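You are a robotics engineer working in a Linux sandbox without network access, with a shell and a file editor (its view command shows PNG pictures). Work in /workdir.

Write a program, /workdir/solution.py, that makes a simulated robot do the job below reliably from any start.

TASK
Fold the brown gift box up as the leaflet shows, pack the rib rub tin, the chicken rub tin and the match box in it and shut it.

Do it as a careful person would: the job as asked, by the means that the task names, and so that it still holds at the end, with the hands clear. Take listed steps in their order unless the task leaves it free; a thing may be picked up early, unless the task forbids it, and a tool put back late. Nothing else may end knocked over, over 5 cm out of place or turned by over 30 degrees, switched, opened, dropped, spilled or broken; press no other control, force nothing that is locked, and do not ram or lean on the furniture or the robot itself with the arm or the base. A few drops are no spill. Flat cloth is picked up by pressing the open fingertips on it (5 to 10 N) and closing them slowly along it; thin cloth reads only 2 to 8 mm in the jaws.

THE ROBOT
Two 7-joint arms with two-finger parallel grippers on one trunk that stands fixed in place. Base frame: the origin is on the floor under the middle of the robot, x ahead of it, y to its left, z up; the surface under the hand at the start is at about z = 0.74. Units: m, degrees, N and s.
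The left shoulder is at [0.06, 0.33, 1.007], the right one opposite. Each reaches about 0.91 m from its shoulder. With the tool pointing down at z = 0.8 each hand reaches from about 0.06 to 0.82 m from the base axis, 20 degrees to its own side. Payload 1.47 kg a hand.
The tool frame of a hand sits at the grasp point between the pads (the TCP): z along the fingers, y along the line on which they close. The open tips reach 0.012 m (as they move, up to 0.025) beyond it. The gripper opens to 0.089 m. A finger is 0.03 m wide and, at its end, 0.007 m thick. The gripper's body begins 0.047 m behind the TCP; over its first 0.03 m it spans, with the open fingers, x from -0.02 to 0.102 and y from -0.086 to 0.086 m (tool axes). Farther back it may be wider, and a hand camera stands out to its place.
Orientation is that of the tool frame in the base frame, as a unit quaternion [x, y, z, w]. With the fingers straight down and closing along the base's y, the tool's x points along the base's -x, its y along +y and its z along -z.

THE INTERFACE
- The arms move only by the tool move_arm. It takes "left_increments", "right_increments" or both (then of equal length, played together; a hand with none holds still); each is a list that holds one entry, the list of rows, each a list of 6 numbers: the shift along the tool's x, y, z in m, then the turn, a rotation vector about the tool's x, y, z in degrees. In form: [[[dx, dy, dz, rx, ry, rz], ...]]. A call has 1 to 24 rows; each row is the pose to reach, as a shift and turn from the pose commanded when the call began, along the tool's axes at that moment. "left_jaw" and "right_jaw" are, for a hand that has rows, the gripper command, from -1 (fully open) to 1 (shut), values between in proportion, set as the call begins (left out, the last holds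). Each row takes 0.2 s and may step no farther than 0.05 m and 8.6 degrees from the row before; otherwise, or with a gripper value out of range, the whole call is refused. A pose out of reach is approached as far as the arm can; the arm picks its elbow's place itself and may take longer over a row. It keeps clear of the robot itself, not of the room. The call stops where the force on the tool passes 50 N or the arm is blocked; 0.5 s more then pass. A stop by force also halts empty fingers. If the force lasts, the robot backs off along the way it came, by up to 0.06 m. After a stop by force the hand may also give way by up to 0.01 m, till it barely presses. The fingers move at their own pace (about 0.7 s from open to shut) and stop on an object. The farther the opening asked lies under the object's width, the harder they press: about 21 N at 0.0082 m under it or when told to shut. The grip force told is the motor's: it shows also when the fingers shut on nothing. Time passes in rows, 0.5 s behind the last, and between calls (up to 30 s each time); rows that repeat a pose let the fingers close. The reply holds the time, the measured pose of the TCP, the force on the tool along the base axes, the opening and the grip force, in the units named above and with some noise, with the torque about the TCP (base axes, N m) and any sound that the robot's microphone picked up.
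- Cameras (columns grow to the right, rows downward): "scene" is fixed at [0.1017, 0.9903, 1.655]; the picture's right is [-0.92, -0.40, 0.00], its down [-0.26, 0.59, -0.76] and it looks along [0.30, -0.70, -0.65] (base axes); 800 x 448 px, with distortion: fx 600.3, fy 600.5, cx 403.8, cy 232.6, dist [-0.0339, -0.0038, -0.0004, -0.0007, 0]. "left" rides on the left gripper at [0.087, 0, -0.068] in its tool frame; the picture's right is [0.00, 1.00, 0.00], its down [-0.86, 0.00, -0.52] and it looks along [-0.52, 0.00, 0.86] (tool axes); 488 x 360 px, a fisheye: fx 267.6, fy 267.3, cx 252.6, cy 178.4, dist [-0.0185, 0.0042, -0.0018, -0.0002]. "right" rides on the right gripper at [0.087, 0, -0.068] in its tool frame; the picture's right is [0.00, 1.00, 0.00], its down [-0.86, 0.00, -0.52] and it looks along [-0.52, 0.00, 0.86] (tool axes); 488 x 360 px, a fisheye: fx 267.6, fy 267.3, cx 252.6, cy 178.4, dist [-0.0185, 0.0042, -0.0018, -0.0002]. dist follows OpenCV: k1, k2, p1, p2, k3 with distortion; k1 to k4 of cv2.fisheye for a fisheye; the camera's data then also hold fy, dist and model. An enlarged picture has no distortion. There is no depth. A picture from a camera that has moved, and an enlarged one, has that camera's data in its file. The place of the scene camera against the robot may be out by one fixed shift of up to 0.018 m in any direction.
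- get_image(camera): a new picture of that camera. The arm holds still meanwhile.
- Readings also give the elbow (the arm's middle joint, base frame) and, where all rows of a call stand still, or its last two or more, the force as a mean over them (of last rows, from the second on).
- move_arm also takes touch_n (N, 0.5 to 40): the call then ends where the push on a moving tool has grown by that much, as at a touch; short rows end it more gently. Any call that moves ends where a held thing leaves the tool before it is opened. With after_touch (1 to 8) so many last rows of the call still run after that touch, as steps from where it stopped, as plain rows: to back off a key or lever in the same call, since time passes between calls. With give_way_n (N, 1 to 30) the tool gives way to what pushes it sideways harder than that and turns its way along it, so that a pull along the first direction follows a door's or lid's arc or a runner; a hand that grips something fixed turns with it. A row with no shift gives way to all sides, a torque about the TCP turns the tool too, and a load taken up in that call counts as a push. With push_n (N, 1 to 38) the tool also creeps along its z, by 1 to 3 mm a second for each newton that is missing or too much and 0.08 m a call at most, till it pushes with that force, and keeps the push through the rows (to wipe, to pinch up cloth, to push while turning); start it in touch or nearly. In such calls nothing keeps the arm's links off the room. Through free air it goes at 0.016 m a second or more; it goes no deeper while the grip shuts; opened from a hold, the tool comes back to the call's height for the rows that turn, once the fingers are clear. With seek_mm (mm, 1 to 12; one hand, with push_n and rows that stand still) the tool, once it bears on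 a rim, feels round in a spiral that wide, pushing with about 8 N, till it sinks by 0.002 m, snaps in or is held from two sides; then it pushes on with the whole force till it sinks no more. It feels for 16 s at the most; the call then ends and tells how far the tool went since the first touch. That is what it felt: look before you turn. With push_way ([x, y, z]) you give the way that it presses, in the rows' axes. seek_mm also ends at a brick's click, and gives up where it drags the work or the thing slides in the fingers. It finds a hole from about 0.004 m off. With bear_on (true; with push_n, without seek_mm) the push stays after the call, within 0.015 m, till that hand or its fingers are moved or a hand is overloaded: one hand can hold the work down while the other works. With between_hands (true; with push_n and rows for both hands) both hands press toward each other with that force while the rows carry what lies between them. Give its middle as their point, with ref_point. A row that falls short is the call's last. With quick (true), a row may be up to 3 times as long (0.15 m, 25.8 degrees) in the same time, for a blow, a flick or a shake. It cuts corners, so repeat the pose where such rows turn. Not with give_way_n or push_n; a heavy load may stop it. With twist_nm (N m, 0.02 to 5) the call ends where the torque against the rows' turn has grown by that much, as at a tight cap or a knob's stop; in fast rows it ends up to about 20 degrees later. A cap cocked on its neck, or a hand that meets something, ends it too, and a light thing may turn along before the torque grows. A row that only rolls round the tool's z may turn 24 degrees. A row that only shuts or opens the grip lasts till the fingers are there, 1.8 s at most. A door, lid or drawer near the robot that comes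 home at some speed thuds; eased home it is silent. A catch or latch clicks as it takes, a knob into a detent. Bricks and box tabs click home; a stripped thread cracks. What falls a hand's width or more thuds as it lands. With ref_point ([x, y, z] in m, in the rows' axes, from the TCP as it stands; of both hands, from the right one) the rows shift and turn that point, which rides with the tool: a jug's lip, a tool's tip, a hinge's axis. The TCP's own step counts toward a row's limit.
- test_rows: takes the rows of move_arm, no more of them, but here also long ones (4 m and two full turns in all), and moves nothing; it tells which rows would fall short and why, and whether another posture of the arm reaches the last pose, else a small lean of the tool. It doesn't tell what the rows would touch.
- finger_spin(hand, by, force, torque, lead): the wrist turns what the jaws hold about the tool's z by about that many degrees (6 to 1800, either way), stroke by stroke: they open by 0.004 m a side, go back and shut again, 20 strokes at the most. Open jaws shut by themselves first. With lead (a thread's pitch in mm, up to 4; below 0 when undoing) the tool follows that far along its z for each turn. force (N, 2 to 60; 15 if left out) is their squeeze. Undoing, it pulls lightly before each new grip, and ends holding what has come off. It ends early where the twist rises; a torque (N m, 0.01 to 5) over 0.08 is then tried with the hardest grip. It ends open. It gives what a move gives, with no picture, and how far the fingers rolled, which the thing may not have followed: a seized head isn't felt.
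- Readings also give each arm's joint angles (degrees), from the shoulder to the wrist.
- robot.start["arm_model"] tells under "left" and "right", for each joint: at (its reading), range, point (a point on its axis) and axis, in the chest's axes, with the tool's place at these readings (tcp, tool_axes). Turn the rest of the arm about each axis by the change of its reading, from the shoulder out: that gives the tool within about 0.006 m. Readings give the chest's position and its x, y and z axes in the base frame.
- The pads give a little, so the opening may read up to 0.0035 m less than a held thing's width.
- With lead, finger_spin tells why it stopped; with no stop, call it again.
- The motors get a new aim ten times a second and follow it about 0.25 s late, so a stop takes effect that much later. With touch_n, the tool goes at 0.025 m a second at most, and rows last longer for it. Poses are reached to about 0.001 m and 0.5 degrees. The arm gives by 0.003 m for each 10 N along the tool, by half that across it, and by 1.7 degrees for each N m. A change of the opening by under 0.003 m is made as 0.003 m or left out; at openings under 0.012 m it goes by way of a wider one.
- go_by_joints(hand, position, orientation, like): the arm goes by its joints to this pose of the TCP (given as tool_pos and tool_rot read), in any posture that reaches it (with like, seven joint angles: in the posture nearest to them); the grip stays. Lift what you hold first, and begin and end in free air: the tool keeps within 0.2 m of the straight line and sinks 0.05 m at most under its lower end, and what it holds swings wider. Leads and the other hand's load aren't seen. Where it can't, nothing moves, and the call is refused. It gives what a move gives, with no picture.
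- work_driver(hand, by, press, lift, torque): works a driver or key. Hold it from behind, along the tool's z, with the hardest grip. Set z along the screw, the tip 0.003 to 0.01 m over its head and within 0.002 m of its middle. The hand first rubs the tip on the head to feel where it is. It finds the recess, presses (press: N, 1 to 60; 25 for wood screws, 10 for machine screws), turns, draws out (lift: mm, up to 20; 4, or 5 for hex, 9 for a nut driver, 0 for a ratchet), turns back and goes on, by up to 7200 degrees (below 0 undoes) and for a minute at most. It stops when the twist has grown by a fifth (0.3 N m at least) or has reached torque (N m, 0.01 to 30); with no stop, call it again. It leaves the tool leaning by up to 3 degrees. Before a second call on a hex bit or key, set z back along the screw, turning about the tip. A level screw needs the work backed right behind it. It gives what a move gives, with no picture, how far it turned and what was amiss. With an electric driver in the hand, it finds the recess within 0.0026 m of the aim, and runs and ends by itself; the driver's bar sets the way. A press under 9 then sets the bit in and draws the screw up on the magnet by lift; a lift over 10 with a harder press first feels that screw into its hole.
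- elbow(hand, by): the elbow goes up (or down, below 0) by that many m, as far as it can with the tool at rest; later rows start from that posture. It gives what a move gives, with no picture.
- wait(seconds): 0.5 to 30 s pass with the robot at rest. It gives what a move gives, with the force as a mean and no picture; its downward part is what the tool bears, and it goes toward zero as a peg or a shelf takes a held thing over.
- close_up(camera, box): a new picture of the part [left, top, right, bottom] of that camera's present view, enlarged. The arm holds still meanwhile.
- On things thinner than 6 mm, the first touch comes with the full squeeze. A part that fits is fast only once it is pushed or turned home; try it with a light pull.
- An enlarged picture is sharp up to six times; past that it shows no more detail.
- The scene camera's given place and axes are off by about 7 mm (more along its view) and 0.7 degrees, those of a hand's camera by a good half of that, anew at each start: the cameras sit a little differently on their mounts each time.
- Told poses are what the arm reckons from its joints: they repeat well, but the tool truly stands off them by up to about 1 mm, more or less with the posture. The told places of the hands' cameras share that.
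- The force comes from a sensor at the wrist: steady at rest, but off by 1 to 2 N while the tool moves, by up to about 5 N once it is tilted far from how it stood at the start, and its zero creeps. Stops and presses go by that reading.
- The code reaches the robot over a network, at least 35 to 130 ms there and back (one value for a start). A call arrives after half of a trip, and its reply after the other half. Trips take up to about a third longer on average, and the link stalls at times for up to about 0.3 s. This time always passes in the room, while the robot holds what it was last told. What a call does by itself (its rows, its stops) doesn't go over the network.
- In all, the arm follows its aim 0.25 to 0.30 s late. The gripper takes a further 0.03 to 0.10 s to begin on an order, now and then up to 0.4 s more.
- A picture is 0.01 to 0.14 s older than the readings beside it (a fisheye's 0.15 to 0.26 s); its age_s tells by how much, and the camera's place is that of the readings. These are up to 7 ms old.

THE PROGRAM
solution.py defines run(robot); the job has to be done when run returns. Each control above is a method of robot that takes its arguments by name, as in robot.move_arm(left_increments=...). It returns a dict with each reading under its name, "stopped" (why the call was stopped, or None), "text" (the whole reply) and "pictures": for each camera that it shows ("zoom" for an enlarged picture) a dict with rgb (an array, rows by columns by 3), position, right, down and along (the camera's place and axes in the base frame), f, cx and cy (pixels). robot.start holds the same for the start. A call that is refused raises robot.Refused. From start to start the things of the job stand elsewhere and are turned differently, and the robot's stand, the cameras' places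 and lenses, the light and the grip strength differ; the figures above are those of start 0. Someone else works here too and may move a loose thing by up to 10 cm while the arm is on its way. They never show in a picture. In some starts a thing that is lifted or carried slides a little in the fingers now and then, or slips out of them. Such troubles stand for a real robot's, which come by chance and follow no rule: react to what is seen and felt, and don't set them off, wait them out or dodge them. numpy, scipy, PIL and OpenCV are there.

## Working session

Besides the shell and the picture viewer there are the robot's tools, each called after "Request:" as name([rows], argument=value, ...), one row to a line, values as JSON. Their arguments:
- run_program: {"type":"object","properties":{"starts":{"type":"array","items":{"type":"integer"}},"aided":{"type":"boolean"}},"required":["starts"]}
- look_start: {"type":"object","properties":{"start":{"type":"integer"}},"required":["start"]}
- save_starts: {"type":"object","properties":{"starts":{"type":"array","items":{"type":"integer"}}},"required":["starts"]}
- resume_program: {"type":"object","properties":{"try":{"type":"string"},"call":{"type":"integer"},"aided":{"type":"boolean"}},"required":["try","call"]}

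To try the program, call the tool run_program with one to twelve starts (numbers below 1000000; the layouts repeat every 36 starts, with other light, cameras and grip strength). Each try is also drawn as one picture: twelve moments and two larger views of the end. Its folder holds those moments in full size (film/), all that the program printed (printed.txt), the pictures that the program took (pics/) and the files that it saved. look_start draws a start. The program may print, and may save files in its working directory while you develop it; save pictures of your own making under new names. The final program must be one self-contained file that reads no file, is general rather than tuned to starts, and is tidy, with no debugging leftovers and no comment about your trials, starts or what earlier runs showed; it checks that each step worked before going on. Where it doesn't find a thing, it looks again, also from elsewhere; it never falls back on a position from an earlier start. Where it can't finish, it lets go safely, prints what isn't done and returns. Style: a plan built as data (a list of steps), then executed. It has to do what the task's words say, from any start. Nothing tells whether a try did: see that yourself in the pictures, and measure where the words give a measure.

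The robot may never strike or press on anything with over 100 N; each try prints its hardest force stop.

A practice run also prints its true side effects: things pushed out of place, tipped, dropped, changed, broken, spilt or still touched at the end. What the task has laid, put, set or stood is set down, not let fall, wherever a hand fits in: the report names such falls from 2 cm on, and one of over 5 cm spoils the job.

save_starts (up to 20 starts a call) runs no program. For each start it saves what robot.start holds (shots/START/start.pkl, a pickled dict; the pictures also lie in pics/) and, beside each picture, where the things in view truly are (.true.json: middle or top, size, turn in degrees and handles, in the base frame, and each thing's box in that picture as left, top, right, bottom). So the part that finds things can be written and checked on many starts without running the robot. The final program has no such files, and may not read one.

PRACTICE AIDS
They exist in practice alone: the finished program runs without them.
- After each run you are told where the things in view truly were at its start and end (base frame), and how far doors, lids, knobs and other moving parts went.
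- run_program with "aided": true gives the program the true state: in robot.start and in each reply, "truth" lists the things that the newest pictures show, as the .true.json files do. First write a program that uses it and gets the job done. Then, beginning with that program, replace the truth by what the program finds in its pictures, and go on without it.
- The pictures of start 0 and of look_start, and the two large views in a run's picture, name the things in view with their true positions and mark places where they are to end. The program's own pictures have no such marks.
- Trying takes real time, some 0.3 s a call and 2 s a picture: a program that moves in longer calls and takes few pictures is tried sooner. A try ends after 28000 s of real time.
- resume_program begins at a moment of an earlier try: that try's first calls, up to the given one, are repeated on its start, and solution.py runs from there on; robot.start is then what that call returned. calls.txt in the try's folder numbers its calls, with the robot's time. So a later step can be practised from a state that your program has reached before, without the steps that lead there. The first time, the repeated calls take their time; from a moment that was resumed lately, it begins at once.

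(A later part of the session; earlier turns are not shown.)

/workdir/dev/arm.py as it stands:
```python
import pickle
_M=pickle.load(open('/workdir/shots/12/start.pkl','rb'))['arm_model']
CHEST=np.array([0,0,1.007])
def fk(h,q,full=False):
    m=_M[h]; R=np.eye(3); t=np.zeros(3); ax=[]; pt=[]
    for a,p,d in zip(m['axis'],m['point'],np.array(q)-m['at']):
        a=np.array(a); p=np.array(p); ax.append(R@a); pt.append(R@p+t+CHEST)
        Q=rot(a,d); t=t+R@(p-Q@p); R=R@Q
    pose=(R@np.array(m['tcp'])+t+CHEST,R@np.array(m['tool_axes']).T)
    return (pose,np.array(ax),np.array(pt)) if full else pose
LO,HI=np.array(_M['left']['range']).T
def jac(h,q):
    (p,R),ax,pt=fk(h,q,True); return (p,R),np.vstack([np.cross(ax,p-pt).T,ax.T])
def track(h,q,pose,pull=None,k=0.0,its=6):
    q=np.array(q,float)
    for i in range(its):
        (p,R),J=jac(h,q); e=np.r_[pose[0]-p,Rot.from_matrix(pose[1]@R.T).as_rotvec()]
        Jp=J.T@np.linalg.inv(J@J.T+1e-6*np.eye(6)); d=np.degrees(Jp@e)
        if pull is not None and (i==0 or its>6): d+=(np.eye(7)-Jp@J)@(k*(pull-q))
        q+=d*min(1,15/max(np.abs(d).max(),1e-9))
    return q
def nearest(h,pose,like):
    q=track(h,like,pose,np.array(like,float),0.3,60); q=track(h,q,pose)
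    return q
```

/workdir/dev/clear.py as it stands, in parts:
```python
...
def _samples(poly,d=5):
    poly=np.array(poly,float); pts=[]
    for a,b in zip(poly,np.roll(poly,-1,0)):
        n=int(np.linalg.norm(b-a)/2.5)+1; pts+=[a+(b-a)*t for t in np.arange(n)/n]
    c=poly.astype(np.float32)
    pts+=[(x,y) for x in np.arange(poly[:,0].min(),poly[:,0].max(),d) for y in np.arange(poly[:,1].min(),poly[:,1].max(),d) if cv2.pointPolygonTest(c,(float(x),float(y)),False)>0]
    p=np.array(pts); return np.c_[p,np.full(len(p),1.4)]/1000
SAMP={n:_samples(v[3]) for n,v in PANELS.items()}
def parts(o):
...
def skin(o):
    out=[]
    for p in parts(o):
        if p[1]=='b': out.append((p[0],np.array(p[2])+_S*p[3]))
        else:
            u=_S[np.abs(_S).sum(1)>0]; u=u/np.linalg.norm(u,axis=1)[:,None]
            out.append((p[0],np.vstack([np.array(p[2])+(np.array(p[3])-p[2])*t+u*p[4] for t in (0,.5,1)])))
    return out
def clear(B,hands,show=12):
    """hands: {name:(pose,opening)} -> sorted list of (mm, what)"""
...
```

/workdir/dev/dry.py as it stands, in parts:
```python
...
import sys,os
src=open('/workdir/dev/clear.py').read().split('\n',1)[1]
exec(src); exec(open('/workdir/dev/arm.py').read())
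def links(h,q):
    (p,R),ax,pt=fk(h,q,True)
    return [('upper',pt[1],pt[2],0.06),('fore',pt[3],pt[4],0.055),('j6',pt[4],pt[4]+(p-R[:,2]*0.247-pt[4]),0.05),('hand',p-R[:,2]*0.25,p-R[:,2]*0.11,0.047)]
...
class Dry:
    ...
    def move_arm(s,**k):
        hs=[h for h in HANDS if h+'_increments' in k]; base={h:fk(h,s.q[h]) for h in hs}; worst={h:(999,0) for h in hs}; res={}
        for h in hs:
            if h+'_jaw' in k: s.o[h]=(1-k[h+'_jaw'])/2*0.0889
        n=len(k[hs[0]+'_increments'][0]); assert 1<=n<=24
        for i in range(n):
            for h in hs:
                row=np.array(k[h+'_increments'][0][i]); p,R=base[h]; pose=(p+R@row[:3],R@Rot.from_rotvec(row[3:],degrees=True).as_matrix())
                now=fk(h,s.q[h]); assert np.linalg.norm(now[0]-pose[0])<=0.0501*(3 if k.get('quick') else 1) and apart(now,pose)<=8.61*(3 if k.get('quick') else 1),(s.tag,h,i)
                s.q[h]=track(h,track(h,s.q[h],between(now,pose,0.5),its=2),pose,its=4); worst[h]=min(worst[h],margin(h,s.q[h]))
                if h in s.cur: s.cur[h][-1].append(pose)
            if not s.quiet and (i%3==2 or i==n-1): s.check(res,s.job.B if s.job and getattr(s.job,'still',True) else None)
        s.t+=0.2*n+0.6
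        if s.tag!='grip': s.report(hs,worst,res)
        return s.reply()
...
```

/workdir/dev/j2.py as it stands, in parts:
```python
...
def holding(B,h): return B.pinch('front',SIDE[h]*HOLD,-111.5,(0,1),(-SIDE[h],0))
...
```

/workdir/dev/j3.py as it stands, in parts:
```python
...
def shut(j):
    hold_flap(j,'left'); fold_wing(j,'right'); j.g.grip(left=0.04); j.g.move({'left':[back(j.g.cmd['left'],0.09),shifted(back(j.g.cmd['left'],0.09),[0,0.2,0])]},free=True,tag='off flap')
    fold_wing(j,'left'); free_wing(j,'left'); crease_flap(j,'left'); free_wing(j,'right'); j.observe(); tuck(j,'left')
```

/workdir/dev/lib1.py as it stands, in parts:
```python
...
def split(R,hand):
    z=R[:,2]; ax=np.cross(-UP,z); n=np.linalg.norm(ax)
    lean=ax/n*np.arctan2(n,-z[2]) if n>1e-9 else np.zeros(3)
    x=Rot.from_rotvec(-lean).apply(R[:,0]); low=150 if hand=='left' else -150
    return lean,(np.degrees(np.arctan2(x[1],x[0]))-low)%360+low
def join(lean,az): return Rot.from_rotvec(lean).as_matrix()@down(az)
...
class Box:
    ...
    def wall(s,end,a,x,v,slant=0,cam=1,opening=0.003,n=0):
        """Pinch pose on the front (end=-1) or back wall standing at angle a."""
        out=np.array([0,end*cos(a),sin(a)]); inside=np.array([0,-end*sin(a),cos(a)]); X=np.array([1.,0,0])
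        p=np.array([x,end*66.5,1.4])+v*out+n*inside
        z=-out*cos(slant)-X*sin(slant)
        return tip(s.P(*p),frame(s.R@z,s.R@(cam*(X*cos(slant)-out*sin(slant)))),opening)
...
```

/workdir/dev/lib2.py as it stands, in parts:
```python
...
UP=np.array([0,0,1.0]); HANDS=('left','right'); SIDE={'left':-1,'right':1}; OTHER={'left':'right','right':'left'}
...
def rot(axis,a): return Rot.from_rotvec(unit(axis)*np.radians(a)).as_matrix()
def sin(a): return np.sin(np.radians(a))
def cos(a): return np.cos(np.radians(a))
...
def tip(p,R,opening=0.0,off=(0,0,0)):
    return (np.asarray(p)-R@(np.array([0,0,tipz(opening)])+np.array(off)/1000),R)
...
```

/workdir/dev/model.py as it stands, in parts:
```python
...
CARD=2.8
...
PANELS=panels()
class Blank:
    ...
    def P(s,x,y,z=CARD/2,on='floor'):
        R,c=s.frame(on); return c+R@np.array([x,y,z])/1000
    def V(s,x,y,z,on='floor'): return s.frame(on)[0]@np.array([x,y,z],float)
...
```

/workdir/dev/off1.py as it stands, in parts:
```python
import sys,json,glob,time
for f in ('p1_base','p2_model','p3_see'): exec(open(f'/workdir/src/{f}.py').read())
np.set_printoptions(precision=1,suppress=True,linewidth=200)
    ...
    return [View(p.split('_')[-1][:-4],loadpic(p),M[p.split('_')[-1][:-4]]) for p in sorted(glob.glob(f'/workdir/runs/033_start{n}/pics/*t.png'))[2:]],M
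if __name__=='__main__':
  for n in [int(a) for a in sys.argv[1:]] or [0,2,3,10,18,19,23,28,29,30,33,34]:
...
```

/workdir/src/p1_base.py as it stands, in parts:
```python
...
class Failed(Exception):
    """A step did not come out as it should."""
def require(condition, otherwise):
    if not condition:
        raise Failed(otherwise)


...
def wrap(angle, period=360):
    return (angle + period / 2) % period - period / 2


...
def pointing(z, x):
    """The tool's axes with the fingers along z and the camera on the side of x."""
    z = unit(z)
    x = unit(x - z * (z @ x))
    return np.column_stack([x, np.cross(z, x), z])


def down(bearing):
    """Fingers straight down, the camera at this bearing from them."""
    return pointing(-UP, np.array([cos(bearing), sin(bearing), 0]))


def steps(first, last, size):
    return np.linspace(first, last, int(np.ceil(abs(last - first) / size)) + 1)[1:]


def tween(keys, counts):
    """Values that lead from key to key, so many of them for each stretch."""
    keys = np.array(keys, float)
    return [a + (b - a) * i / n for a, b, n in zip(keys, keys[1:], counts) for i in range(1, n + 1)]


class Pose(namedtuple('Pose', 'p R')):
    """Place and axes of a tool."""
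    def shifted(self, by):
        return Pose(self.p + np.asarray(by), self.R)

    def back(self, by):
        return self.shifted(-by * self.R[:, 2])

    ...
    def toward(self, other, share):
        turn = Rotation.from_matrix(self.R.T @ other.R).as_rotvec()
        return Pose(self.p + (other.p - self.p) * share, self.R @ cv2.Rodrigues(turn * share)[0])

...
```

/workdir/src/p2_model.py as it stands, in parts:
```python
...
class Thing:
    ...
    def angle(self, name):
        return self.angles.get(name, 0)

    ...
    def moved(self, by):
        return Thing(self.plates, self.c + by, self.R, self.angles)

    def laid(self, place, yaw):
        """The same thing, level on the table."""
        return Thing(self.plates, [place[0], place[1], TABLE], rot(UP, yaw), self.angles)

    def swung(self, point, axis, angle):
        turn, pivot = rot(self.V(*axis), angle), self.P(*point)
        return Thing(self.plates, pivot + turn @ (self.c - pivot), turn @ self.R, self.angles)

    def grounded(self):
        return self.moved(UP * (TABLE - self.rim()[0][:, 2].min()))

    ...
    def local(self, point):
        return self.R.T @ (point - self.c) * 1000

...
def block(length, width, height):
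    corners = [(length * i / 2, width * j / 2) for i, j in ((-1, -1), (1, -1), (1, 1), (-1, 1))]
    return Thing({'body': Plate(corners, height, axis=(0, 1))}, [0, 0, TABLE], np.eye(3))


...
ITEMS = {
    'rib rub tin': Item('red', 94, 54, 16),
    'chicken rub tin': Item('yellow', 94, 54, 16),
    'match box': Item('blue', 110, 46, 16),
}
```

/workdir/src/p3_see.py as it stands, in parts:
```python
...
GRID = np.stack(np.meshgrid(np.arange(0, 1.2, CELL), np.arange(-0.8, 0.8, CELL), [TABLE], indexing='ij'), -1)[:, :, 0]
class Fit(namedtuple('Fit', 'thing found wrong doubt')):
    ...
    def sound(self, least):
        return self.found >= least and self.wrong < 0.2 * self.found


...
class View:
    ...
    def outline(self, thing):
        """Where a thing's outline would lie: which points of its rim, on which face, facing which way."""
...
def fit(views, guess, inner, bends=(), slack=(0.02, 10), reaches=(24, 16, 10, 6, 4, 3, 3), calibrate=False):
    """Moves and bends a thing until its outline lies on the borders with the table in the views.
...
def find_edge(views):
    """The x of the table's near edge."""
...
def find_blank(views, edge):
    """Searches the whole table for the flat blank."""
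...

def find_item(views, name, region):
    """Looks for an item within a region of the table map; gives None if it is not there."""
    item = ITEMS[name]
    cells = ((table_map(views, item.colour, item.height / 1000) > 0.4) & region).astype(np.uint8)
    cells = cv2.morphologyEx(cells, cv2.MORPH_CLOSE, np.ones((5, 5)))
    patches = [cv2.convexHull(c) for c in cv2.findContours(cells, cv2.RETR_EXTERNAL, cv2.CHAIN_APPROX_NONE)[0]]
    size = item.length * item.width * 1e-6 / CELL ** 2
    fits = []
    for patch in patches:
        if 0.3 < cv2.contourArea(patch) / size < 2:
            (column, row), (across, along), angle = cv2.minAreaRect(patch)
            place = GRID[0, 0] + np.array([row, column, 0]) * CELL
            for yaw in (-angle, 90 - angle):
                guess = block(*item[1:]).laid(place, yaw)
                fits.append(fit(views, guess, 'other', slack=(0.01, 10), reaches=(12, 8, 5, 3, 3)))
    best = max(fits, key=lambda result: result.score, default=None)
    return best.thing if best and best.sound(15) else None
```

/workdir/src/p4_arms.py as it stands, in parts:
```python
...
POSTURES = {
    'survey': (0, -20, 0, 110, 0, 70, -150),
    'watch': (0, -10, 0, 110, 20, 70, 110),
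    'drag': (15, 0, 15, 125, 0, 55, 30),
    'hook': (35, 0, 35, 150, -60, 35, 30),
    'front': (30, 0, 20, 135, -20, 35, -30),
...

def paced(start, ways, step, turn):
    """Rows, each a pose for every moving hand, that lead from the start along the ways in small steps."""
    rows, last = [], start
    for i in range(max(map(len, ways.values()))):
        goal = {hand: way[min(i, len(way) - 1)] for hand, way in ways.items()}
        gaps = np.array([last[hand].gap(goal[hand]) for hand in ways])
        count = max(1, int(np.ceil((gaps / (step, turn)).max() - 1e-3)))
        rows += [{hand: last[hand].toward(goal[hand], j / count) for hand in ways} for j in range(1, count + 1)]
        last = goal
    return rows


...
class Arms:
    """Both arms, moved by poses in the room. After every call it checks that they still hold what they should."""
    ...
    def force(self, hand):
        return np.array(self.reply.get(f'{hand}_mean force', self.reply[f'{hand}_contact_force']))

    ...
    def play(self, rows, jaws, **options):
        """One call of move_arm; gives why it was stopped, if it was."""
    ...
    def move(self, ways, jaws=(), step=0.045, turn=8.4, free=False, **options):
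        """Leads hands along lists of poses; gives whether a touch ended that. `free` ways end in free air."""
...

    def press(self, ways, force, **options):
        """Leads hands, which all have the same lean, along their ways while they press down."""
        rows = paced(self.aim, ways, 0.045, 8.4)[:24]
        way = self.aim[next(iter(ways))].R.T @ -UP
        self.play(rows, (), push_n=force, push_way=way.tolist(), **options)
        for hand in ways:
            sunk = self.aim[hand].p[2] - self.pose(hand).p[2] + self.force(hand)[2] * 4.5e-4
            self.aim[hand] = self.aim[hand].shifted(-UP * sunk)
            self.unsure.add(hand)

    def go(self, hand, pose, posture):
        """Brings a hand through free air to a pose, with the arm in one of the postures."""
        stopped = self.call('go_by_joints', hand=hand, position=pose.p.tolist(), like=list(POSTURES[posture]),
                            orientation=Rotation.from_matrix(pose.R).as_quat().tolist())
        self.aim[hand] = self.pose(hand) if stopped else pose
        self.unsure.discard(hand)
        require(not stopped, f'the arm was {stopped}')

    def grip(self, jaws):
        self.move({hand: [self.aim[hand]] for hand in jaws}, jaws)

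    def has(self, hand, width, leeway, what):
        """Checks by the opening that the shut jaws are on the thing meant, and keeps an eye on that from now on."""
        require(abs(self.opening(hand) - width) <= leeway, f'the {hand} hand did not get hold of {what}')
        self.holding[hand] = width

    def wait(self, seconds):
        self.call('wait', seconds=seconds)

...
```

```bash
cd /workdir; python3 - <<'E'
p='src/p4_arms.py'; s=open(p).read()
a=s.index('    def press('); b=s.index('    def go(')
s=s[:a]+'''    def press(self, ways, force, **options):
        """Leads hands along their ways while they push along their fingers."""
        self.play(paced(self.aim, ways, 0.045, 8.4), (), push_n=force, **options)
        for hand in ways:
            aim = self.aim[hand]
            self.aim[hand] = aim.back((aim.p - self.pose(hand).p + self.force(hand) * GIVE) @ aim.R[:, 2])
            self.unsure.add(hand)

'''+s[b:]
s=s.replace('''

def paced(''','''GIVE = 0.00045  # m by which an arm yields for each newton


def paced(''',1)
open(p,'w').write(s)
E
cat > src/p5_job.py <<'E'


# ---------------------------------------------------------------- the job

SQUARE = -90  # the box's yaw when its front wall faces the robot
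PINCHED = 0.0032  # the opening of jaws that are shut on the card


def bend(part, angle):
    return {f'{side} {part}': angle for side in HANDS}


class Job:
    """What is known of the things on the table, and all that is done with them."""

    def __init__(self, robot):
        self.arms = Arms(robot)
        self.edge = None
        self.box = BLANK
        self.items = {}
        self.held = None
        self.views = []

    @property
    def bench(self):
        """The box as it is now, at the place where both arms can work on it."""
        return self.box.laid((max(0.495, self.edge + 0.1), 0), SQUARE)

    # ------------------------------------------------------------ looking

    def stand_by(self, *hands):
        """Brings hands to where they are out of the way and their cameras see the box."""
        for hand in hands:
            k = SIDE[hand]
            pose = Pose(self.bench.P(k * 258, -20, 367), rot((1, 0, 0), k * 15) @ down(-k * 90))
            if np.any(np.array(self.arms.aim[hand].gap(pose)) > (0.005, 2)):
                self.arms.go(hand, pose, 'watch')

    def look_round(self):
        """Pictures in all directions from high above the table."""
        def above(hand, turn):
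            return Pose(np.array([0.47, -SIDE[hand] * 0.2, TABLE + 0.34]), down(180 - SIDE[hand] * turn))

        arms = self.arms
        arms.move({hand: [Pose(above(hand, 0).p, arms.aim[hand].R)] for hand in HANDS}, bend('', WIDE), free=True)
        for hand in HANDS:
            arms.go(hand, above(hand, 0), 'survey')
        views = arms.views()
        for turn in (0, 90, 180):
            arms.move({hand: [above(hand, turn + 22.5 * i) for i in range(1, 5)] for hand in HANDS}, turn=23)
            views += arms.views()
        return views

    def survey(self):
        views = self.look_round()
        found = fit(views, find_blank(views, find_edge(views)), 'card', calibrate=True)
        require(found.sound(300), 'the flat box is not in view')
        self.box, self.edge = found.thing, find_edge(views)
        for name in ITEMS:
            self.items[name] = find_item(views, name, GRID[..., 0] > self.edge)
            require(self.items[name], f'the {name} is not in view')

    def look(self):
        """Finds the box anew in pictures from both hands."""
        self.views = views = self.arms.views()
        found = find_box(views, self.box, self.edge)
        require(found, 'the box is not in view')
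        self.box = found
        return found

    def require_gone(self, plate, angle=0):
        """Checks in the last pictures that the table shows where a plate would stand if it had not been folded."""
        unfolded = self.box.bent({plate: angle})
        bare = np.concatenate([view.bare(unfolded, plate) for view in self.views])
        require(len(bare) < 4 or bare.mean() > 0.5, f'the {plate} did not fold')

    # ------------------------------------------------------------ holding and letting go

    def draw_back(self, *hands):
        """Lets go with these hands and takes them away."""
        arms = self.arms
        shut_on_something = {hand: arms.opening(hand) + 0.028 for hand in hands if arms.opening(hand) > 0.001}
        if shut_on_something:
            arms.grip(shut_on_something)
        ways = {}
        for hand in hands:
            away = arms.aim[hand].back(0.08)
            if arms.aim[hand].p[2] < TABLE + 0.3:
                ways[hand] = [away, away.shifted([0, -SIDE[hand] * 0.1 * (abs(away.p[1]) < 0.25), 0.06])]
        if ways:
            arms.move(ways, free=True)
        self.stand_by(*hands)

    def carried(self, hand, box):
        """The pose of a hand that holds the box, if the box is to lie like this."""
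        turn, (p, R) = box.R @ self.box.R.T, self.arms.aim[hand]
        return Pose(box.c + turn @ (p - self.box.c), turn @ R)

    def slide_home(self, hand):
        """Slides the box with the hand that holds it back to its place, if it has strayed."""
        if np.any(np.array(Pose(self.box.c, self.box.R).gap(Pose(self.bench.c, self.bench.R))) > (0.012, 3)):
            self.arms.move({hand: [self.carried(hand, self.bench)]}, step=0.012, turn=3)
            self.box = self.bench
            self.look()

    def on_front(self, box):
        return box.pinch('front', 72, -111.5, (0, 1), (-1, 0))

    def hold_front(self):
        """The right hand pinches the front wall."""
        arms, pose = self.arms, self.on_front(self.look())
        arms.go('right', pose.back(0.1).shifted([0, -0.1, 0.04]), 'front')
        arms.move({'right': [pose.back(0.06), pose]}, {'right': 0.045}, step=0.03, free=True)
        arms.grip({'right': 0})
        arms.has('right', PINCHED, 0.0012, 'the front wall')

    def hold_ears(self):
        """The left hand pinches both left ears and presses them on the floor, which keeps both walls upright."""
        arms = self.arms
        self.hold(Job.hold_front)
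        arms.move({'right': [self.on_front(self.box.bent(front=a)) for a in steps(self.box.angle('front') - 1, 90, 7)]})
        self.box = self.box.bent(front=90)
        box = self.look()
        _, y, z = box.local(box.bent({'left back ear': 90}).P(-166, 68.5, on='left back ear'))
        y, R = y / 2 - 1.4, rot(box.V(1, 0, 0), 1) @ pointing(-UP, box.V(0, -1, 0))

        def at(*point):
            return tip(box.P(*point), R, PINCHED)

        arms.go('left', at(-115, y - 10, 170), 'ears')
        arms.move({'left': [at(-115, y, 90), at(-113, y, z + 2)]}, {'left': 0.055}, step=0.03, free=True)
        arms.move({'left': [at(-104.8, y, z + 2)] * 3}, {'left': 0})
        arms.has('left', PINCHED, 0.0012, 'the ears')
        low = at(-104.8, 0, 5)
        arms.move({'left': [at(-104.8, y / 2, z / 2 + 4), low, low]}, step=0.006)
        arms.move({'left': [low.shifted(UP * (low.p[2] - arms.pose('left').p[2]))] * 2})
        arms.move({'left': [at(-104.8, 0, 6)] * 2})
        self.box = box.bent({'back': 90, 'left front ear': 90, 'left back ear': 90})
        self.draw_back('right')

    def hold_side(self):
        """The right hand pinches the finished right side wall."""
        arms = self.arms
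        if arms.aim['right'].p[2] > TABLE + 0.1:
            self.look()
            arms.go('right', self.over_side('right', 110, 150, 0, 0.04, -30), 'side')
            arms.move({'right': [self.over_side('right', 85, 40, 0, 0.04, -30)]}, {'right': 0.04}, step=0.02, free=True)
        arms.move({'right': [self.over_side('right', 100, 40, 0, 0.0096, -30)] * 3}, {'right': 0})
        arms.has('right', 0.0094, 0.002, 'the side wall')
        self.draw_back('left')
        self.look()
        self.slide_home('right')

    def on_flap(self, hand, angle):
        return self.box.bent(flap=angle).pinch('flap', SIDE[hand] * 68, 312, (-SIDE[hand], 0), (0, 1))

    def hold_flap(self, hand):
        """A hand pinches the tuck flap from its side, which steadies the lid."""
        arms, pose = self.arms, self.on_flap(hand, self.look().angle('flap'))
        arms.go(hand, pose.back(0.12).shifted(UP * 0.03), 'flap')
        arms.move({hand: [pose.back(0.05), pose]}, {hand: 0.04}, step=0.03, free=True)
        arms.grip({hand: 0})
        arms.has(hand, PINCHED, 0.0012, 'the tuck flap')
        self.draw_back(OTHER[hand])

    def hold(self, how, *details):
        """Sees to it that the box is held in this way, or with None that it stands free."""
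        if self.held != (how, *details):
            if how:
                how(self, *details)
            else:
                self.draw_back(*HANDS)
            self.held = (how, *details)

    def recover(self):
        """After a mishap: both hands let go and stand by."""
        self.held = None
        self.arms.holding.clear()
        if self.edge is not None:
            self.hold(None)

    # ------------------------------------------------------------ bringing the blank to the table's edge

    def next_stroke(self, box):
        """The shift of the blank's middle and the turn that come next on its way; None once it lies right."""
        goal = box.laid((self.edge + 0.105, np.interp(self.edge, [0.2, 0.38], [0.12, 0.06])), SQUARE)
        turn, middle = wrap(goal.yaw - box.yaw), box.P(0, 55)
        shift = goal.P(0, 55) - middle
        if abs(turn) < 2.5 and abs(shift[0]) < 0.006 and abs(shift[1]) < 0.02:
            return None
        if abs(turn) > 33:
            shift = np.array([max(self.edge + 0.16, 0.41), 0, middle[2]]) - middle
        share = min(1, 0.12 / np.linalg.norm(shift))
        return shift * share, np.clip(turn, -33, 33) * (share * -shift[0] < 0.1 or share == 1)

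    def after_stroke(self, box, shift, turn):
        return box.swung((0, 55, 0), (0, 0, 1), turn).moved(shift)

    def stroke(self, shift, turn):
        """Both hands press their fingertips on the blank and drag it. It follows only in part, so they go farther."""
        arms, middle = self.arms, self.box.P(0, 55, 0)
        shift, turn = shift / 0.78, turn / 0.52

        def tips(*stations):
            return {hand: [tip(middle + shift * t + rot(UP, turn * (t - 0.5)) @ (0, -SIDE[hand] * 0.11, height),
                               rot((1, 0, 0), SIDE[hand] * 15) @ down(0)) for t, height in stations] for hand in HANDS}

        arms.move(tips((0, 0.05)), bend('', 0), free=True)
        arms.move(tips((0, 0.007)), step=0.025)
        arms.press(tips(*[(0, 0.007)] * 5), 8)
        count = int(np.clip((np.linalg.norm(shift) + 0.11 * abs(np.radians(turn))) / 0.008, 2, 24))
        ways = tips(*[(i / count, 0.007) for i in range(count + 1)])
        arms.press({hand: [pose.shifted(arms.aim[hand].p - way[0].p) for pose in way[1:]]
                    for hand, way in ways.items()}, 8)
        arms.move(tips((1, 0.03)), step=0.012, free=True)

    def over_blank(self, hand):
        return Pose(np.array([self.box.P(0, 55)[0] + 0.04, -SIDE[hand] * 0.17, TABLE + 0.27]), down(0))

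    def drag_to_edge(self):
        """Drags the blank till its front wall sticks out over the table's edge."""
        for hand in HANDS:
            self.arms.go(hand, self.over_blank(hand), 'drag')
        for _ in range(14):
            stroke = self.next_stroke(self.look())
            if not stroke:
                return
            self.stroke(*stroke)
            self.box = self.after_stroke(self.box, *stroke)
            self.arms.move({hand: [self.over_blank(hand)] for hand in HANDS})
        raise Failed('the blank does not follow the fingers')

    # ------------------------------------------------------------ folding

    def raise_front(self):
        """The left hand holds the floor down; the right one hooks the front wall from below and creases it."""
        arms = self.arms
        if self.box.angle('front') > 35:
            self.hold(Job.hold_front)
        else:
            self.drag_to_edge()
            self.hook_front()
        box, first = self.box, self.box.angle('front')
        self.box, self.held = box.bent(front=71), (Job.hold_front,)
        creasing = [self.on_front(box.bent(front=a)).shifted(-UP * 0.002 * min(1, (a - first) / 30))
                    for a in [*steps(first, 143, 7), 143, 143]]
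        arms.move({'right': creasing + [self.on_front(box.bent(front=a)) for a in steps(143, 71, 8)]})
        arms.grip({'right': 0.02})
        arms.move({'right': [self.on_front(self.look())]}, free=True)
        arms.grip({'right': 0})
        arms.has('right', PINCHED, 0.0012, 'the front wall')

    def hook_front(self):
        arms, box, opening = self.arms, self.box, 0.058
        pinch = self.on_front(box.bent(front=57))

        def hook(y, z):
            return pad(box.P(72, y, z), pinch.R, opening, box.V(0, -1, 0))

        def on_floor(z):
            return tip(box.P(-50, 25, z), rot((1, 0, 0), -15) @ rot((0, 1, 0), 10) @ down(0))

        arms.move({'left': [on_floor(60), on_floor(10)]}, {'left': 0})
        arms.press({'left': [on_floor(10)] * 8}, 20, bear_on=True)
        arms.go('right', hook(-141, -22).shifted(box.V(0, 0.04, 0.13)), 'hook')
        arms.move({'right': [hook(-141, 30), hook(-141, -22)]}, {'right': opening}, step=0.03)
        arms.move({'right': [hook(-126, -22), hook(-122, -5), hook(-117, 10), pinch]}, step=0.007)
        arms.grip({'right': 0})
        arms.has('right', PINCHED, 0.0012, 'the front wall')
        self.box = box.bent(front=57)
        self.draw_back('left')

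    def raise_back(self):
        """The right hand tips the blank, so that the left one can pinch the lid's wing and bend the back wall by it."""
        arms, box, bench = self.arms, self.box, self.bench
        halfway = np.clip(0.44, self.edge + 0.09, self.edge + 0.15), box.c[1]

        def state(tilt, back, lid, front, way):
            place = [np.interp(way, [0, 0.5, 1], [box.c[i], halfway[i], bench.c[i]]) for i in (0, 1)]
            level = box.laid(place, box.yaw + wrap(SQUARE - box.yaw) * way)
            return level.bent(front=71 + front, back=back, lid=lid).swung((0, 0, 0), (0, 1, 0), tilt).grounded()

        def on_wing(blank):
            return blank.pinch('left wing', -132, 210, (1, 0), (0, -1))

        def lead(keys, counts):
            states = [state(*key) for key in tween(keys, counts)]
            self.box = states[-1]
            arms.move({'left': list(map(on_wing, states)), 'right': list(map(self.on_front, states))})

        tipped, upright, creased = (13, 0, 0, 0, 0.5), (0, 85, 0, 0, 1), (0, 143, -13, -14, 1)
        self.box = state(0, 0, 0, 0, 0.5)
        arms.move({'right': [self.on_front(state(*key)) for key in tween([(0,) * 5, tipped], [6])]})
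        wing = on_wing(state(*tipped))
        arms.go('left', wing.back(0.08).shifted(UP * 0.1), 'wing')
        arms.move({'left': [wing.back(0.06), wing]}, {'left': 0.05}, step=0.025)
        arms.grip({'left': 0})
        arms.has('left', PINCHED, 0.0012, "the lid's wing")
        lead([tipped, (11, 15, 6, 6, 0.5), (0, 50, 4, 6, 0.5), upright], [4, 7, 8])
        lead([upright, creased], [9])
        arms.wait(11)
        lead([creased, (0, 82, 0, 0, 1)], [9])
        self.box = self.box.bent(back=79)
        self.draw_back('left')
        self.look()

    def fold_ear(self, hand, wall):
        """The shut fingers push an ear round till it lies flat on its wall; it springs back to a right angle."""
        arms, box, ear = self.arms, self.look(), f'{hand} {wall} ear'
        k, out = SIDE[hand], 1 if wall == 'back' else -1
        slant, swing, roll = (25, 17, 0.3) if wall == 'back' else (35, 4, 0)
        along = pointing(box.V(-k * cos(slant), -out * sin(slant), 0, wall), box.V(0, out * roll, 1, wall))

        def behind(angle, gap=0, height=24):
            R = rot(box.V(0, 1, 0, wall), -k * np.interp(angle, [90, 140], [0, swing])) @ along
            bent = box.bent({ear: angle})
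            gap += np.abs(R.T @ bent.V(0, 0, 1, ear)) @ (16, 6.3, 0)
            return tip(bent.P(k * (146.8 - 8 * sin(angle)), out * (66.5 + height), -gap, ear), R)

        start, end = behind(0, 10, 38), behind(70, 4)
        arms.go(hand, start.back(0.07).shifted(UP * 0.11), f'{wall} ear')
        arms.move({hand: [start.back(0.06), start]}, {hand: 0}, free=True)
        arms.move({hand: [behind(0, 0, 32), *map(behind, np.linspace(15, 178, 12)), behind(178)]})
        arms.move({hand: [*(behind(a, 4) for a in steps(178, 70, 18)),
                          end.back(0.07).shifted(UP * 0.05), end.back(0.09).shifted(UP * 0.1)]})
        self.box = box.bent({ear: 89})
        self.stand_by(hand)
        self.look()
        self.require_gone(ear)

    def over_side(self, hand, x, z, lean, opening=0.0, y=-42):
        """The pose with the inner finger's pad ending at this place by a side wall, the hand leaning outward."""
        box, k = self.box, SIDE[hand]
        R = rot(box.V(0, 1, 0), k * lean) @ rot(box.V(1, 0, 0), 3) @ pointing(-UP, box.V(0, 1, 0))
        return pad(box.P(k * x, y, z + 2.5), R, opening, box.V(-k, 0, 0))

    def roll_side(self, hand):
        """Raises a side wall, rolls it over the ears into the box and presses its tabs into the floor's slots."""
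        arms, box, k, holder = self.arms, self.look(), SIDE[hand], OTHER[hand]

        def finger(*place):
            return self.over_side(hand, *place)

        def tipped(angle):
            return self.carried(holder, box.swung((-k * 108.2, 0, 0), (0, 1, 0), -k * angle))

        level, half, full = tipped(0), tipped(5), tipped(11)
        under = finger(238, 12, 50)
        outside = under.shifted(box.V(k * 0.06, 0, 0.004))
        arms.go(hand, outside.shifted(UP * 0.13), 'side')
        arms.move({hand: [outside.shifted(UP * 0.065), outside], holder: [half, full]}, {hand: 0})
        arms.move({hand: [under]}, step=0.02)
        arc = [finger(108.2 + r * cos(a) + 10 * sin(a), 1.4 + r * sin(a) - 14 * cos(a), lean)
               for a, r, lean in tween([(12, 130, 50), (92, 118, 35)], [11])]
        arms.move({hand: [under, under, *arc], holder: [half, level]})

        arms.clicks = 0
        over = [(92, 120, 33), (73, 104, 30), (62, 79, 30), (64, 58, 20), (66, 45, 12)]
        arms.move({hand: [finger(*place, 0.06) for place in over]}, {hand: 0.06}, step=0.012)
        arms.move({hand: [finger(74, 36, 5, 0.04), finger(74, 8, 0, 0.04)]}, {hand: 0.04}, step=0.01)
        for opening in (0.03, 0.02):
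            arms.move({hand: [finger(111 - opening * 1000, 8, 0, opening)]}, {hand: opening})
        arms.move({hand: [finger(100, 8, 0, 0.0096)] * 3}, {hand: 0})
        arms.has(hand, 0.0094, 0.002, 'the side wall')

        astride = finger(70, 14, 0, 0.07)
        arms.move({hand: [astride]}, {hand: 0.07})
        arms.press({hand: [astride] * 8}, 15)
        arms.move({hand: [finger(70, 40, 0, 0.07)]}, free=True)
        require(arms.clicks >= 2, "the side wall's tabs did not click home")
        self.box = box.bent({f'{hand} {part}': 90 for part in ('outer', 'top', 'inner', 'front ear', 'back ear')})

    # ------------------------------------------------------------ the things that go into the box

    def grasp(self, item, hand, bearing=None):
        """The pose that holds an item by its long sides, with the camera at the end nearest to this bearing."""
        bearing = SIDE[hand] * 60 if bearing is None else bearing
        R = down(bearing + wrap(item.yaw - bearing, 180))
        width = np.ptp(item.plates['body'].outline[:, 1])
        return tip(item.c + R[:, 0] * 0.012 + UP * 0.006, R @ rot((0, 1, 0), -3), width)

    def find_near(self, hand, name):
        near = np.linalg.norm(GRID - self.items[name].c, axis=-1) < 0.22
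        self.items[name] = find_item(self.arms.views([hand]), name, near) or self.items[name]

    def take(self, name):
        """Picks an item up; gives the hand that has it."""
        arms, width = self.arms, ITEMS[name].width / 1000
        hand = 'left' if self.items[name].c[1] > 0 else 'right'
        arms.go(hand, self.grasp(self.items[name], hand).shifted(UP * 0.13), 'pick')
        self.find_near(hand, name)
        pose = self.grasp(self.items[name], hand)
        arms.move({hand: [pose.shifted(UP * 0.1), pose.shifted(UP * 0.025)]}, {hand: width + 0.026}, free=True)
        require(not arms.move({hand: [pose]}, touch_n=6), f'a finger came down on the {name}')
        arms.grip({hand: 0})
        arms.has(hand, width, 0.004, f'the {name}')
        self.find_near(hand, name)
        return hand

    def set_down(self, hand, pose):
        """Lowers what a hand holds till it rests, and opens the jaws just enough."""
        arms = self.arms
        require(arms.move({hand: [pose.shifted(-UP * 0.005)]}, step=0.006, touch_n=4), 'nothing was felt below')
        require(arms.pose(hand).p[2] < pose.p[2] + 0.018, 'something is in the way')
        arms.move({hand: [arms.aim[hand]]}, {hand: arms.opening(hand) + 0.006}, free=True)
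        arms.move({hand: [pose.shifted(UP * 0.022)]}, free=True)

    def make_room(self):
        pass

    def pack(self, name, place, end):
        """Sets an item down in the box at `place`, where the gripper fits in, and pushes it along to `end`."""
        arms, width = self.arms, ITEMS[name].width
        self.look()
        hand = self.take(name)
        k, box, item, grasp = SIDE[hand], self.box, self.items[name], arms.aim[hand]
        ahead = (item.c - grasp.p) @ grasp.R[:, 0] * 1000
        R = pointing(-UP, box.V(0, -1, 0)) @ rot((0, 1, 0), -3)

        def at(x, z, opening=width / 1000):
            return tip(box.P(x, 4 + ahead, z), R, opening)

        lifted, beside = grasp.shifted(UP * 0.11), at(k * 230, 115)
        turn = k * (k * np.degrees(np.arctan2(R[1, 0], R[0, 0]) - np.arctan2(grasp.R[1, 0], grasp.R[0, 0])) % 360)
        way = [Pose(lifted.p + (beside.p - lifted.p) * t, rot(UP, turn * t) @ grasp.R) for t in steps(0, 1, 0.25)]
        arms.move({hand: [lifted, *way, at(place, 110), at(place, 30)]})
        self.set_down(hand, at(place, 9))
        if end != place:
            way = np.sign(end)
            behind = way * (width / 2 + 12.3)
            first = place - behind - way * 5
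            arms.move({hand: [at(first, 30, 0)] * 2}, {hand: 0})
            arms.move({hand: [at(first, 6, 0), at(end - behind, 6, 0), at(end - behind - way * 4, 20, 0)]}, step=0.01)
        arms.move({hand: [at(0, 120), at(k * 150, 140)]})
        self.stand_by(hand)

    # ------------------------------------------------------------ shutting

    def crease_flap(self):
        arms, first = self.arms, self.box.angle('flap')
        self.box = self.box.bent(flap=60)
        arms.move({'left': [self.on_flap('left', a) for a in steps(first, 125, 8)]})
        arms.wait(2)
        arms.move({'left': [self.on_flap('left', a) for a in steps(125, 60, 8)]})

    def fold_wing(self, hand):
        """One finger pushes a wing round, then the jaws squeeze it flat on the lid; it springs back to a right angle."""
        arms, box, k, wing = self.arms, self.look(), SIDE[hand], f'{hand} wing'
        R = pointing(box.V(-k, 0, 0, 'lid'), box.V(0, -1, 0, 'lid'))

        def behind(angle, gap=0):
            point = box.bent({wing: angle}).P(k * 139, 208, -3.2 * abs(cos(angle)) - gap, wing)
            return pad(point, R, 0.085, box.V(0, 0, 1, 'lid'), 0.0032)

        start, flat = behind(0, 14), tip(box.P(k * 62, 208, CARD, 'lid'), R, 0.006)
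        arms.go(hand, start.back(0.11).shifted(box.V(0, -0.05, 0.03)), 'lid')
        arms.move({hand: [start.back(0.04), start]}, {hand: 0.085}, free=True)
        arms.move({hand: list(map(behind, np.linspace(0, 125, 10)))})
        arms.move({hand: [flat] * 4}, {hand: 0})
        arms.has(hand, 0.0073, 0.002, 'the wing')
        arms.move({hand: [flat] * 3 + [behind(a, 3) for a in (120, 105, 90, 75)] + [behind(75, 3).back(0.07)]},
                  {hand: 0.085}, free=True)
        self.box = box.bent({wing: 90})

    def tuck(self):
        """The left hand leads the lid down by its flap and the flap in behind the front wall; the right one backs the box."""
        arms, box = self.arms, self.look()
        R, front = pointing(-UP, box.V(-1, 0, 0)), box.V(0, -1, 0)

        def on_flap(lid, flap, reach, gap=0):
            bent = box.bent(lid=lid, flap=flap)
            gap += 3.2 * abs(R[:, 1] @ bent.V(0, 0, 1, 'flap'))
            return pad(bent.P(-15, 269 + reach, -gap, 'flap'), R, 0.085, front, 0.0032)

        stop = tip(box.P(-15, 83, 62), pointing(box.V(-0.7, -0.45, -0.55), box.V(0, 1, 0)))
        first = box.angle('lid'), box.angle('flap'), 36
        arms.go('right', stop.shifted(box.V(0.12, 0.03, 0.05)), 'backstop')
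        arms.move({'right': [stop.shifted(box.V(0, 0.015, 0)), stop]}, {'right': 0}, free=True)
        arms.go('left', on_flap(*first, 25).shifted(box.V(-0.1, 0, 0.04)), 'tuck')
        arms.move({'left': [on_flap(*first, 25)]}, {'left': 0.085})
        keys = tween([first, (25, 85, 36), (45, 108, 35), (60, 116, 34), (70, 108, 34)], [5, 5, 4, 3])
        arms.move({'left': [on_flap(*key) for key in keys]})
        self.box = box.bent(lid=73, flap=102)
        arms.move({'left': [pad(box.P(-15, y, z), R, 0.085, front) for y, z in ((-66, 86), (-73, 82), (-73, 79))]},
                  step=0.005)
        arms.move({'left': [arms.aim['left'].shifted(UP * 0.045)],
                   'right': [stop.shifted(box.V(0, 0.02, 0)), stop.shifted(box.V(0.14, 0.03, 0.06))]}, free=True)
        self.stand_by('right')

    def press_lid(self):
        arms, box = self.arms, self.box
        R = pointing(-UP, box.V(-1, 0, 0))

        def at(z):
            return tip(box.P(0, -48, z), R)

        arms.move({'left': [at(125)] * 3}, {'left': 0})
        arms.move({'left': [at(72)]}, step=0.005, touch_n=18)
        self.box = box.bent(lid=90, flap=90)
        self.draw_back('left')
        self.look()


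Step = namedtuple('Step', 'what action details hold', defaults=((), None))
FREE, FRONT, EARS, SIDE_WALL = (None,), (Job.hold_front,), (Job.hold_ears,), (Job.hold_side,)

PLAN = [
    Step('find the box and the things to pack', Job.survey),
    Step('make room for the folding', Job.make_room),
    Step('raise the front wall', Job.raise_front),
    Step('raise the back wall', Job.raise_back, hold=FRONT),
    Step('fold the left back ear in', Job.fold_ear, ('left', 'back'), FRONT),
    Step('fold the left front ear in', Job.fold_ear, ('left', 'front'), FRONT),
    Step('fold the right front ear in', Job.fold_ear, ('right', 'front'), EARS),
    Step('fold the right back ear in', Job.fold_ear, ('right', 'back'), EARS),
    Step('roll the right side wall in', Job.roll_side, ('right',), EARS),
    Step('roll the left side wall in', Job.roll_side, ('left',), SIDE_WALL),
    Step('pack the match box', Job.pack, ('match box', -30, -66), FREE),
    Step('pack the rib rub tin', Job.pack, ('rib rub tin', 26, 62), FREE),
    Step('pack the chicken rub tin', Job.pack, ('chicken rub tin', -4, -4), FREE),
    Step('crease the tuck flap', Job.crease_flap, hold=(Job.hold_flap, 'left')),
    Step("fold the lid's right wing", Job.fold_wing, ('right',), (Job.hold_flap, 'left')),
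    Step("fold the lid's left wing", Job.fold_wing, ('left',), (Job.hold_flap, 'right')),
    Step('tuck the flap in', Job.tuck, hold=FREE),
    Step('press the lid shut', Job.press_lid),
]
TRIES = 3


def carry_out(job, step):
    """Does one step, anew if it goes wrong; gives whether it is done."""
    for _ in range(TRIES):
        try:
            if step.hold:
                job.hold(*step.hold)
            step.action(job, *step.details)
            return True
        except Failed as trouble:
            print(f'Could not {step.what}: {trouble}.')
            try:
                job.recover()
            except Failed as worse:
                print(f'Could not draw the hands back: {worse}.')
    return False


def run(robot):
    job = Job(robot)
    for number, step in enumerate(PLAN):
        if not carry_out(job, step):
            print('Not done:', '; '.join(left.what for left in PLAN[number:]) + '.')
            return
    print('The box is folded, packed and shut.')
E
sed -i "s/bend('', WIDE)/dict.fromkeys(HANDS, WIDE)/; s/bend('', 0)/dict.fromkeys(HANDS, 0)/" src/p5_job.py
python3 - <<'E'
p='/workdir/src/p5_job.py'; s=open(p).read()
s=s.replace('''

def bend(part, angle):
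    return {f'{side} {part}': angle for side in HANDS}
''','')
open(p,'w').write(s)
p='/workdir/src/p3_see.py'; s=open(p).read()
s=s.replace('''def find_item(''','''def find_box(views, guess, edge):
    """Finds the box near where it is thought to be, or else farther off; gives None if it is not in view."""
    bends = {name: 4 for name in ('front', 'back', 'lid', 'flap') if guess.angle('back' if name != 'front' else name)}
    best = fit(views, guess, 'card', bends)
    if not best.sound(60):
        if guess.angle('back'):
            starts = [guess.moved((x, y, 0)) for x, y in product(np.arange(-0.1, 0.11, 0.05), repeat=2)]
        else:
            starts = [find_blank(views, edge).bent(guess.angles)]
        rough = [fit(views, start, 'card', slack=(0.03, 15), reaches=(24, 20, 12, 8, 4)) for start in starts]
        best = fit(views, max(rough, key=lambda result: result.score).thing, 'card', bends)
    return best.thing if best.sound(60) else None


def find_item(''')
open(p,'w').write(s)
E
cat > dev/dry2.py <<'E'
"""Kinematic stand-in for the robot: postures and clearances of the plan. usage: dry2.py edge first last [best tags]"""
import sys,pickle
for f in ('p1_base','p2_model','p3_see','p4_arms','p5_job'): exec(open(f'/workdir/src/{f}.py').read())
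Rot=Rotation; np.set_printoptions(precision=2,suppress=True,linewidth=200)
def tipz(o): return 0.055*np.sqrt(1-((o/2-0.009)/0.055)**2)-0.0299
_c=open('/workdir/dev/clear.py').read().split('\n',1)[1].replace("SAMP={n:_samples(v[3]) for n,v in PANELS.items()}","PANELS=BLANK.plates; SAMP={n:_samples(v.outline*1000) for n,v in PANELS.items()}")
exec(_c); exec(open('/workdir/dev/arm.py').read())
def between(a,b,t): return Pose(*a).toward(Pose(*b),t)
def apart(a,b): return Pose(*a).gap(Pose(*b))[1]
_d=open('/workdir/dev/dry.py').read(); _d=_d[_d.index('def links'):].replace('s.job.B if s.job and getattr(s.job,\'still\',True) else None','s.job.box if s.moving else None').replace('s.job.B','s.job.box'); exec(_d)
class Dry2(Dry):
    moving=False
    def name(s):
        f=sys._getframe()
        while not (f.f_code.co_name in vars(Job) and f.f_code.co_name!='hold'): f=f.f_back
        s.tag=f.f_code.co_name[:12]+f':{f.f_lineno}'
    def move_arm(s,**k):
        s.name(); r=Dry.move_arm(s,**k)
        if k.get('touch_n')==4: r['stopped']='stopped in row 1 as was asked'
        if k.get('push_n')==15: r['text']='click click'
        return r
    def go_by_joints(s,**k): s.name(); s.tag=s.tag+' '+[n for n,v in POSTURES.items() if list(v)==k['like']][0]; return Dry.go_by_joints(s,**k)
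    def check(s,res,B=None):
        Dry.check(s,res,B); e=s.job.edge
        for h in HANDS:
            p,R=fk(h,s.q[h]); W=np.vstack([q/1000@R.T+p for _,q in skin(s.o[h])]); rad=np.zeros(len(W))
            for n,a,b,r in links(h,s.q[h]): W=np.vstack([W,np.linspace(a,b,6)]); rad=np.r_[rad,[r]*6]
            z=W[:,2]-TABLE; d=(e+0.49+0.8*np.clip(z,0,0.3)-W[:,0])*0.78-rad; k=f'{h[0]}~leaflet'; res[k]=min(res.get(k,1e9),d[z<0.33].min()*1000 if (z<0.33).any() else 1e9)
            s.low+=[(s.tag,*w[:2]) for w,r in zip(W,rad) if w[2]-r<TABLE+0.024]
def setup(edge,quiet=False):
    r=Dry2(); r.low=[]; j=Job(r); r.job=j; j.edge=edge; j.box=BLANK.laid((edge+0.17,-0.03),-80); r.quiet=quiet
    j.items={n:block(*ITEMS[n][1:]).laid(p,y) for n,p,y in (('match box',(edge+0.15,0.42),79),('rib rub tin',(edge+0.12,-0.46),140),('chicken rub tin',(edge+0.28,-0.38),20))}
    Job.look=lambda s:s.box; Job.survey=lambda s:s.look_round(); Arms.views=lambda s,h=HANDS:[]; Job.require_gone=lambda s,*a:None; Job.find_near=lambda s,*a:True; Arms.has=lambda s,*a:None
    return r,j
if __name__=='__main__':
    r,j=setup(float(sys.argv[1])); a,b=int(sys.argv[2]),int(sys.argv[3]); only='-q' in sys.argv; r.moving='-m' in sys.argv
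    _rep=r.report
    def rep(hs,worst,res):
        if only and min([w[0] for w in worst.values()])>=15 and min(res.values(),default=99)>=r.show: return
        _rep(hs,worst,res)
    r.report=rep
    for i,st in enumerate(PLAN[:b]):
        r.quiet=i<a
        if i==a: r.runs=[]
        if i>=a: print('##',i,st.what)
        if st.hold: j.hold(*st.hold)
        st.action(j,*st.details)
    r.quiet=False; print('time',r.t)
    best(r.runs,[t for t,*_ in r.runs if any(t.endswith(' '+w) for w in sys.argv[4:])])
E
python3 dev/dry2.py 0.32 0 13 -q 2>&1 | cut -c1-210
```

```text
## 0 find the box and the things to pack
    1 look_round:41 l[22, -10, -4, 109, -1, 81, -162] !J7:13 r[22, -9, -4, 109, -1, 81, -162] !J7:13 
    2 look_round:43 survey l[9, -10, 8, 109, 1, 81, -164] !J7:11 
    3 look_round:43 survey r[9, -10, 8, 109, 1, 81, -164] !J7:11 
Traceback (most recent call last):
  File "/workdir/dev/dry2.py", line 47, in <module>
    st.action(j,*st.details)
    ~~~~~~~~~^^^^^^^^^^^^^^^
  File "<string>", line 51, in survey
  File "<string>", line 46, in look_round
  File "<string>", line 98, in move
  File "<string>", line 85, in play
  File "<string>", line 66, in call
  File "/workdir/dev/dry2.py", line 18, in move_arm
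    s.name(); r=Dry.move_arm(s,**k)
                ~~~~~~~~~~~~^^^^^^^
  File "<string>", line 45, in move_arm
AssertionError: ('look_round:46', 'left', 0)
```

```bash
cd /workdir; sed -i "s/apart(now,pose)<=8.61\*(3 if k.get('quick') else 1)/apart(now,pose)<=(24 if np.abs(row[:5]).max()<1e-3 else 8.61)/" dev/dry.py; python3 dev/dry2.py 0.32 1 13 -q 2>&1 | cut -c1-210
```

```text
Traceback (most recent call last):
  File "/workdir/dev/dry2.py", line 47, in <module>
    st.action(j,*st.details)
    ~~~~~~~~~^^^^^^^^^^^^^^^
  File "<string>", line 52, in survey
  File "<string>", line 181, in find_edge
  File "<string>", line 27, in require
Failed: the table is not in view
```

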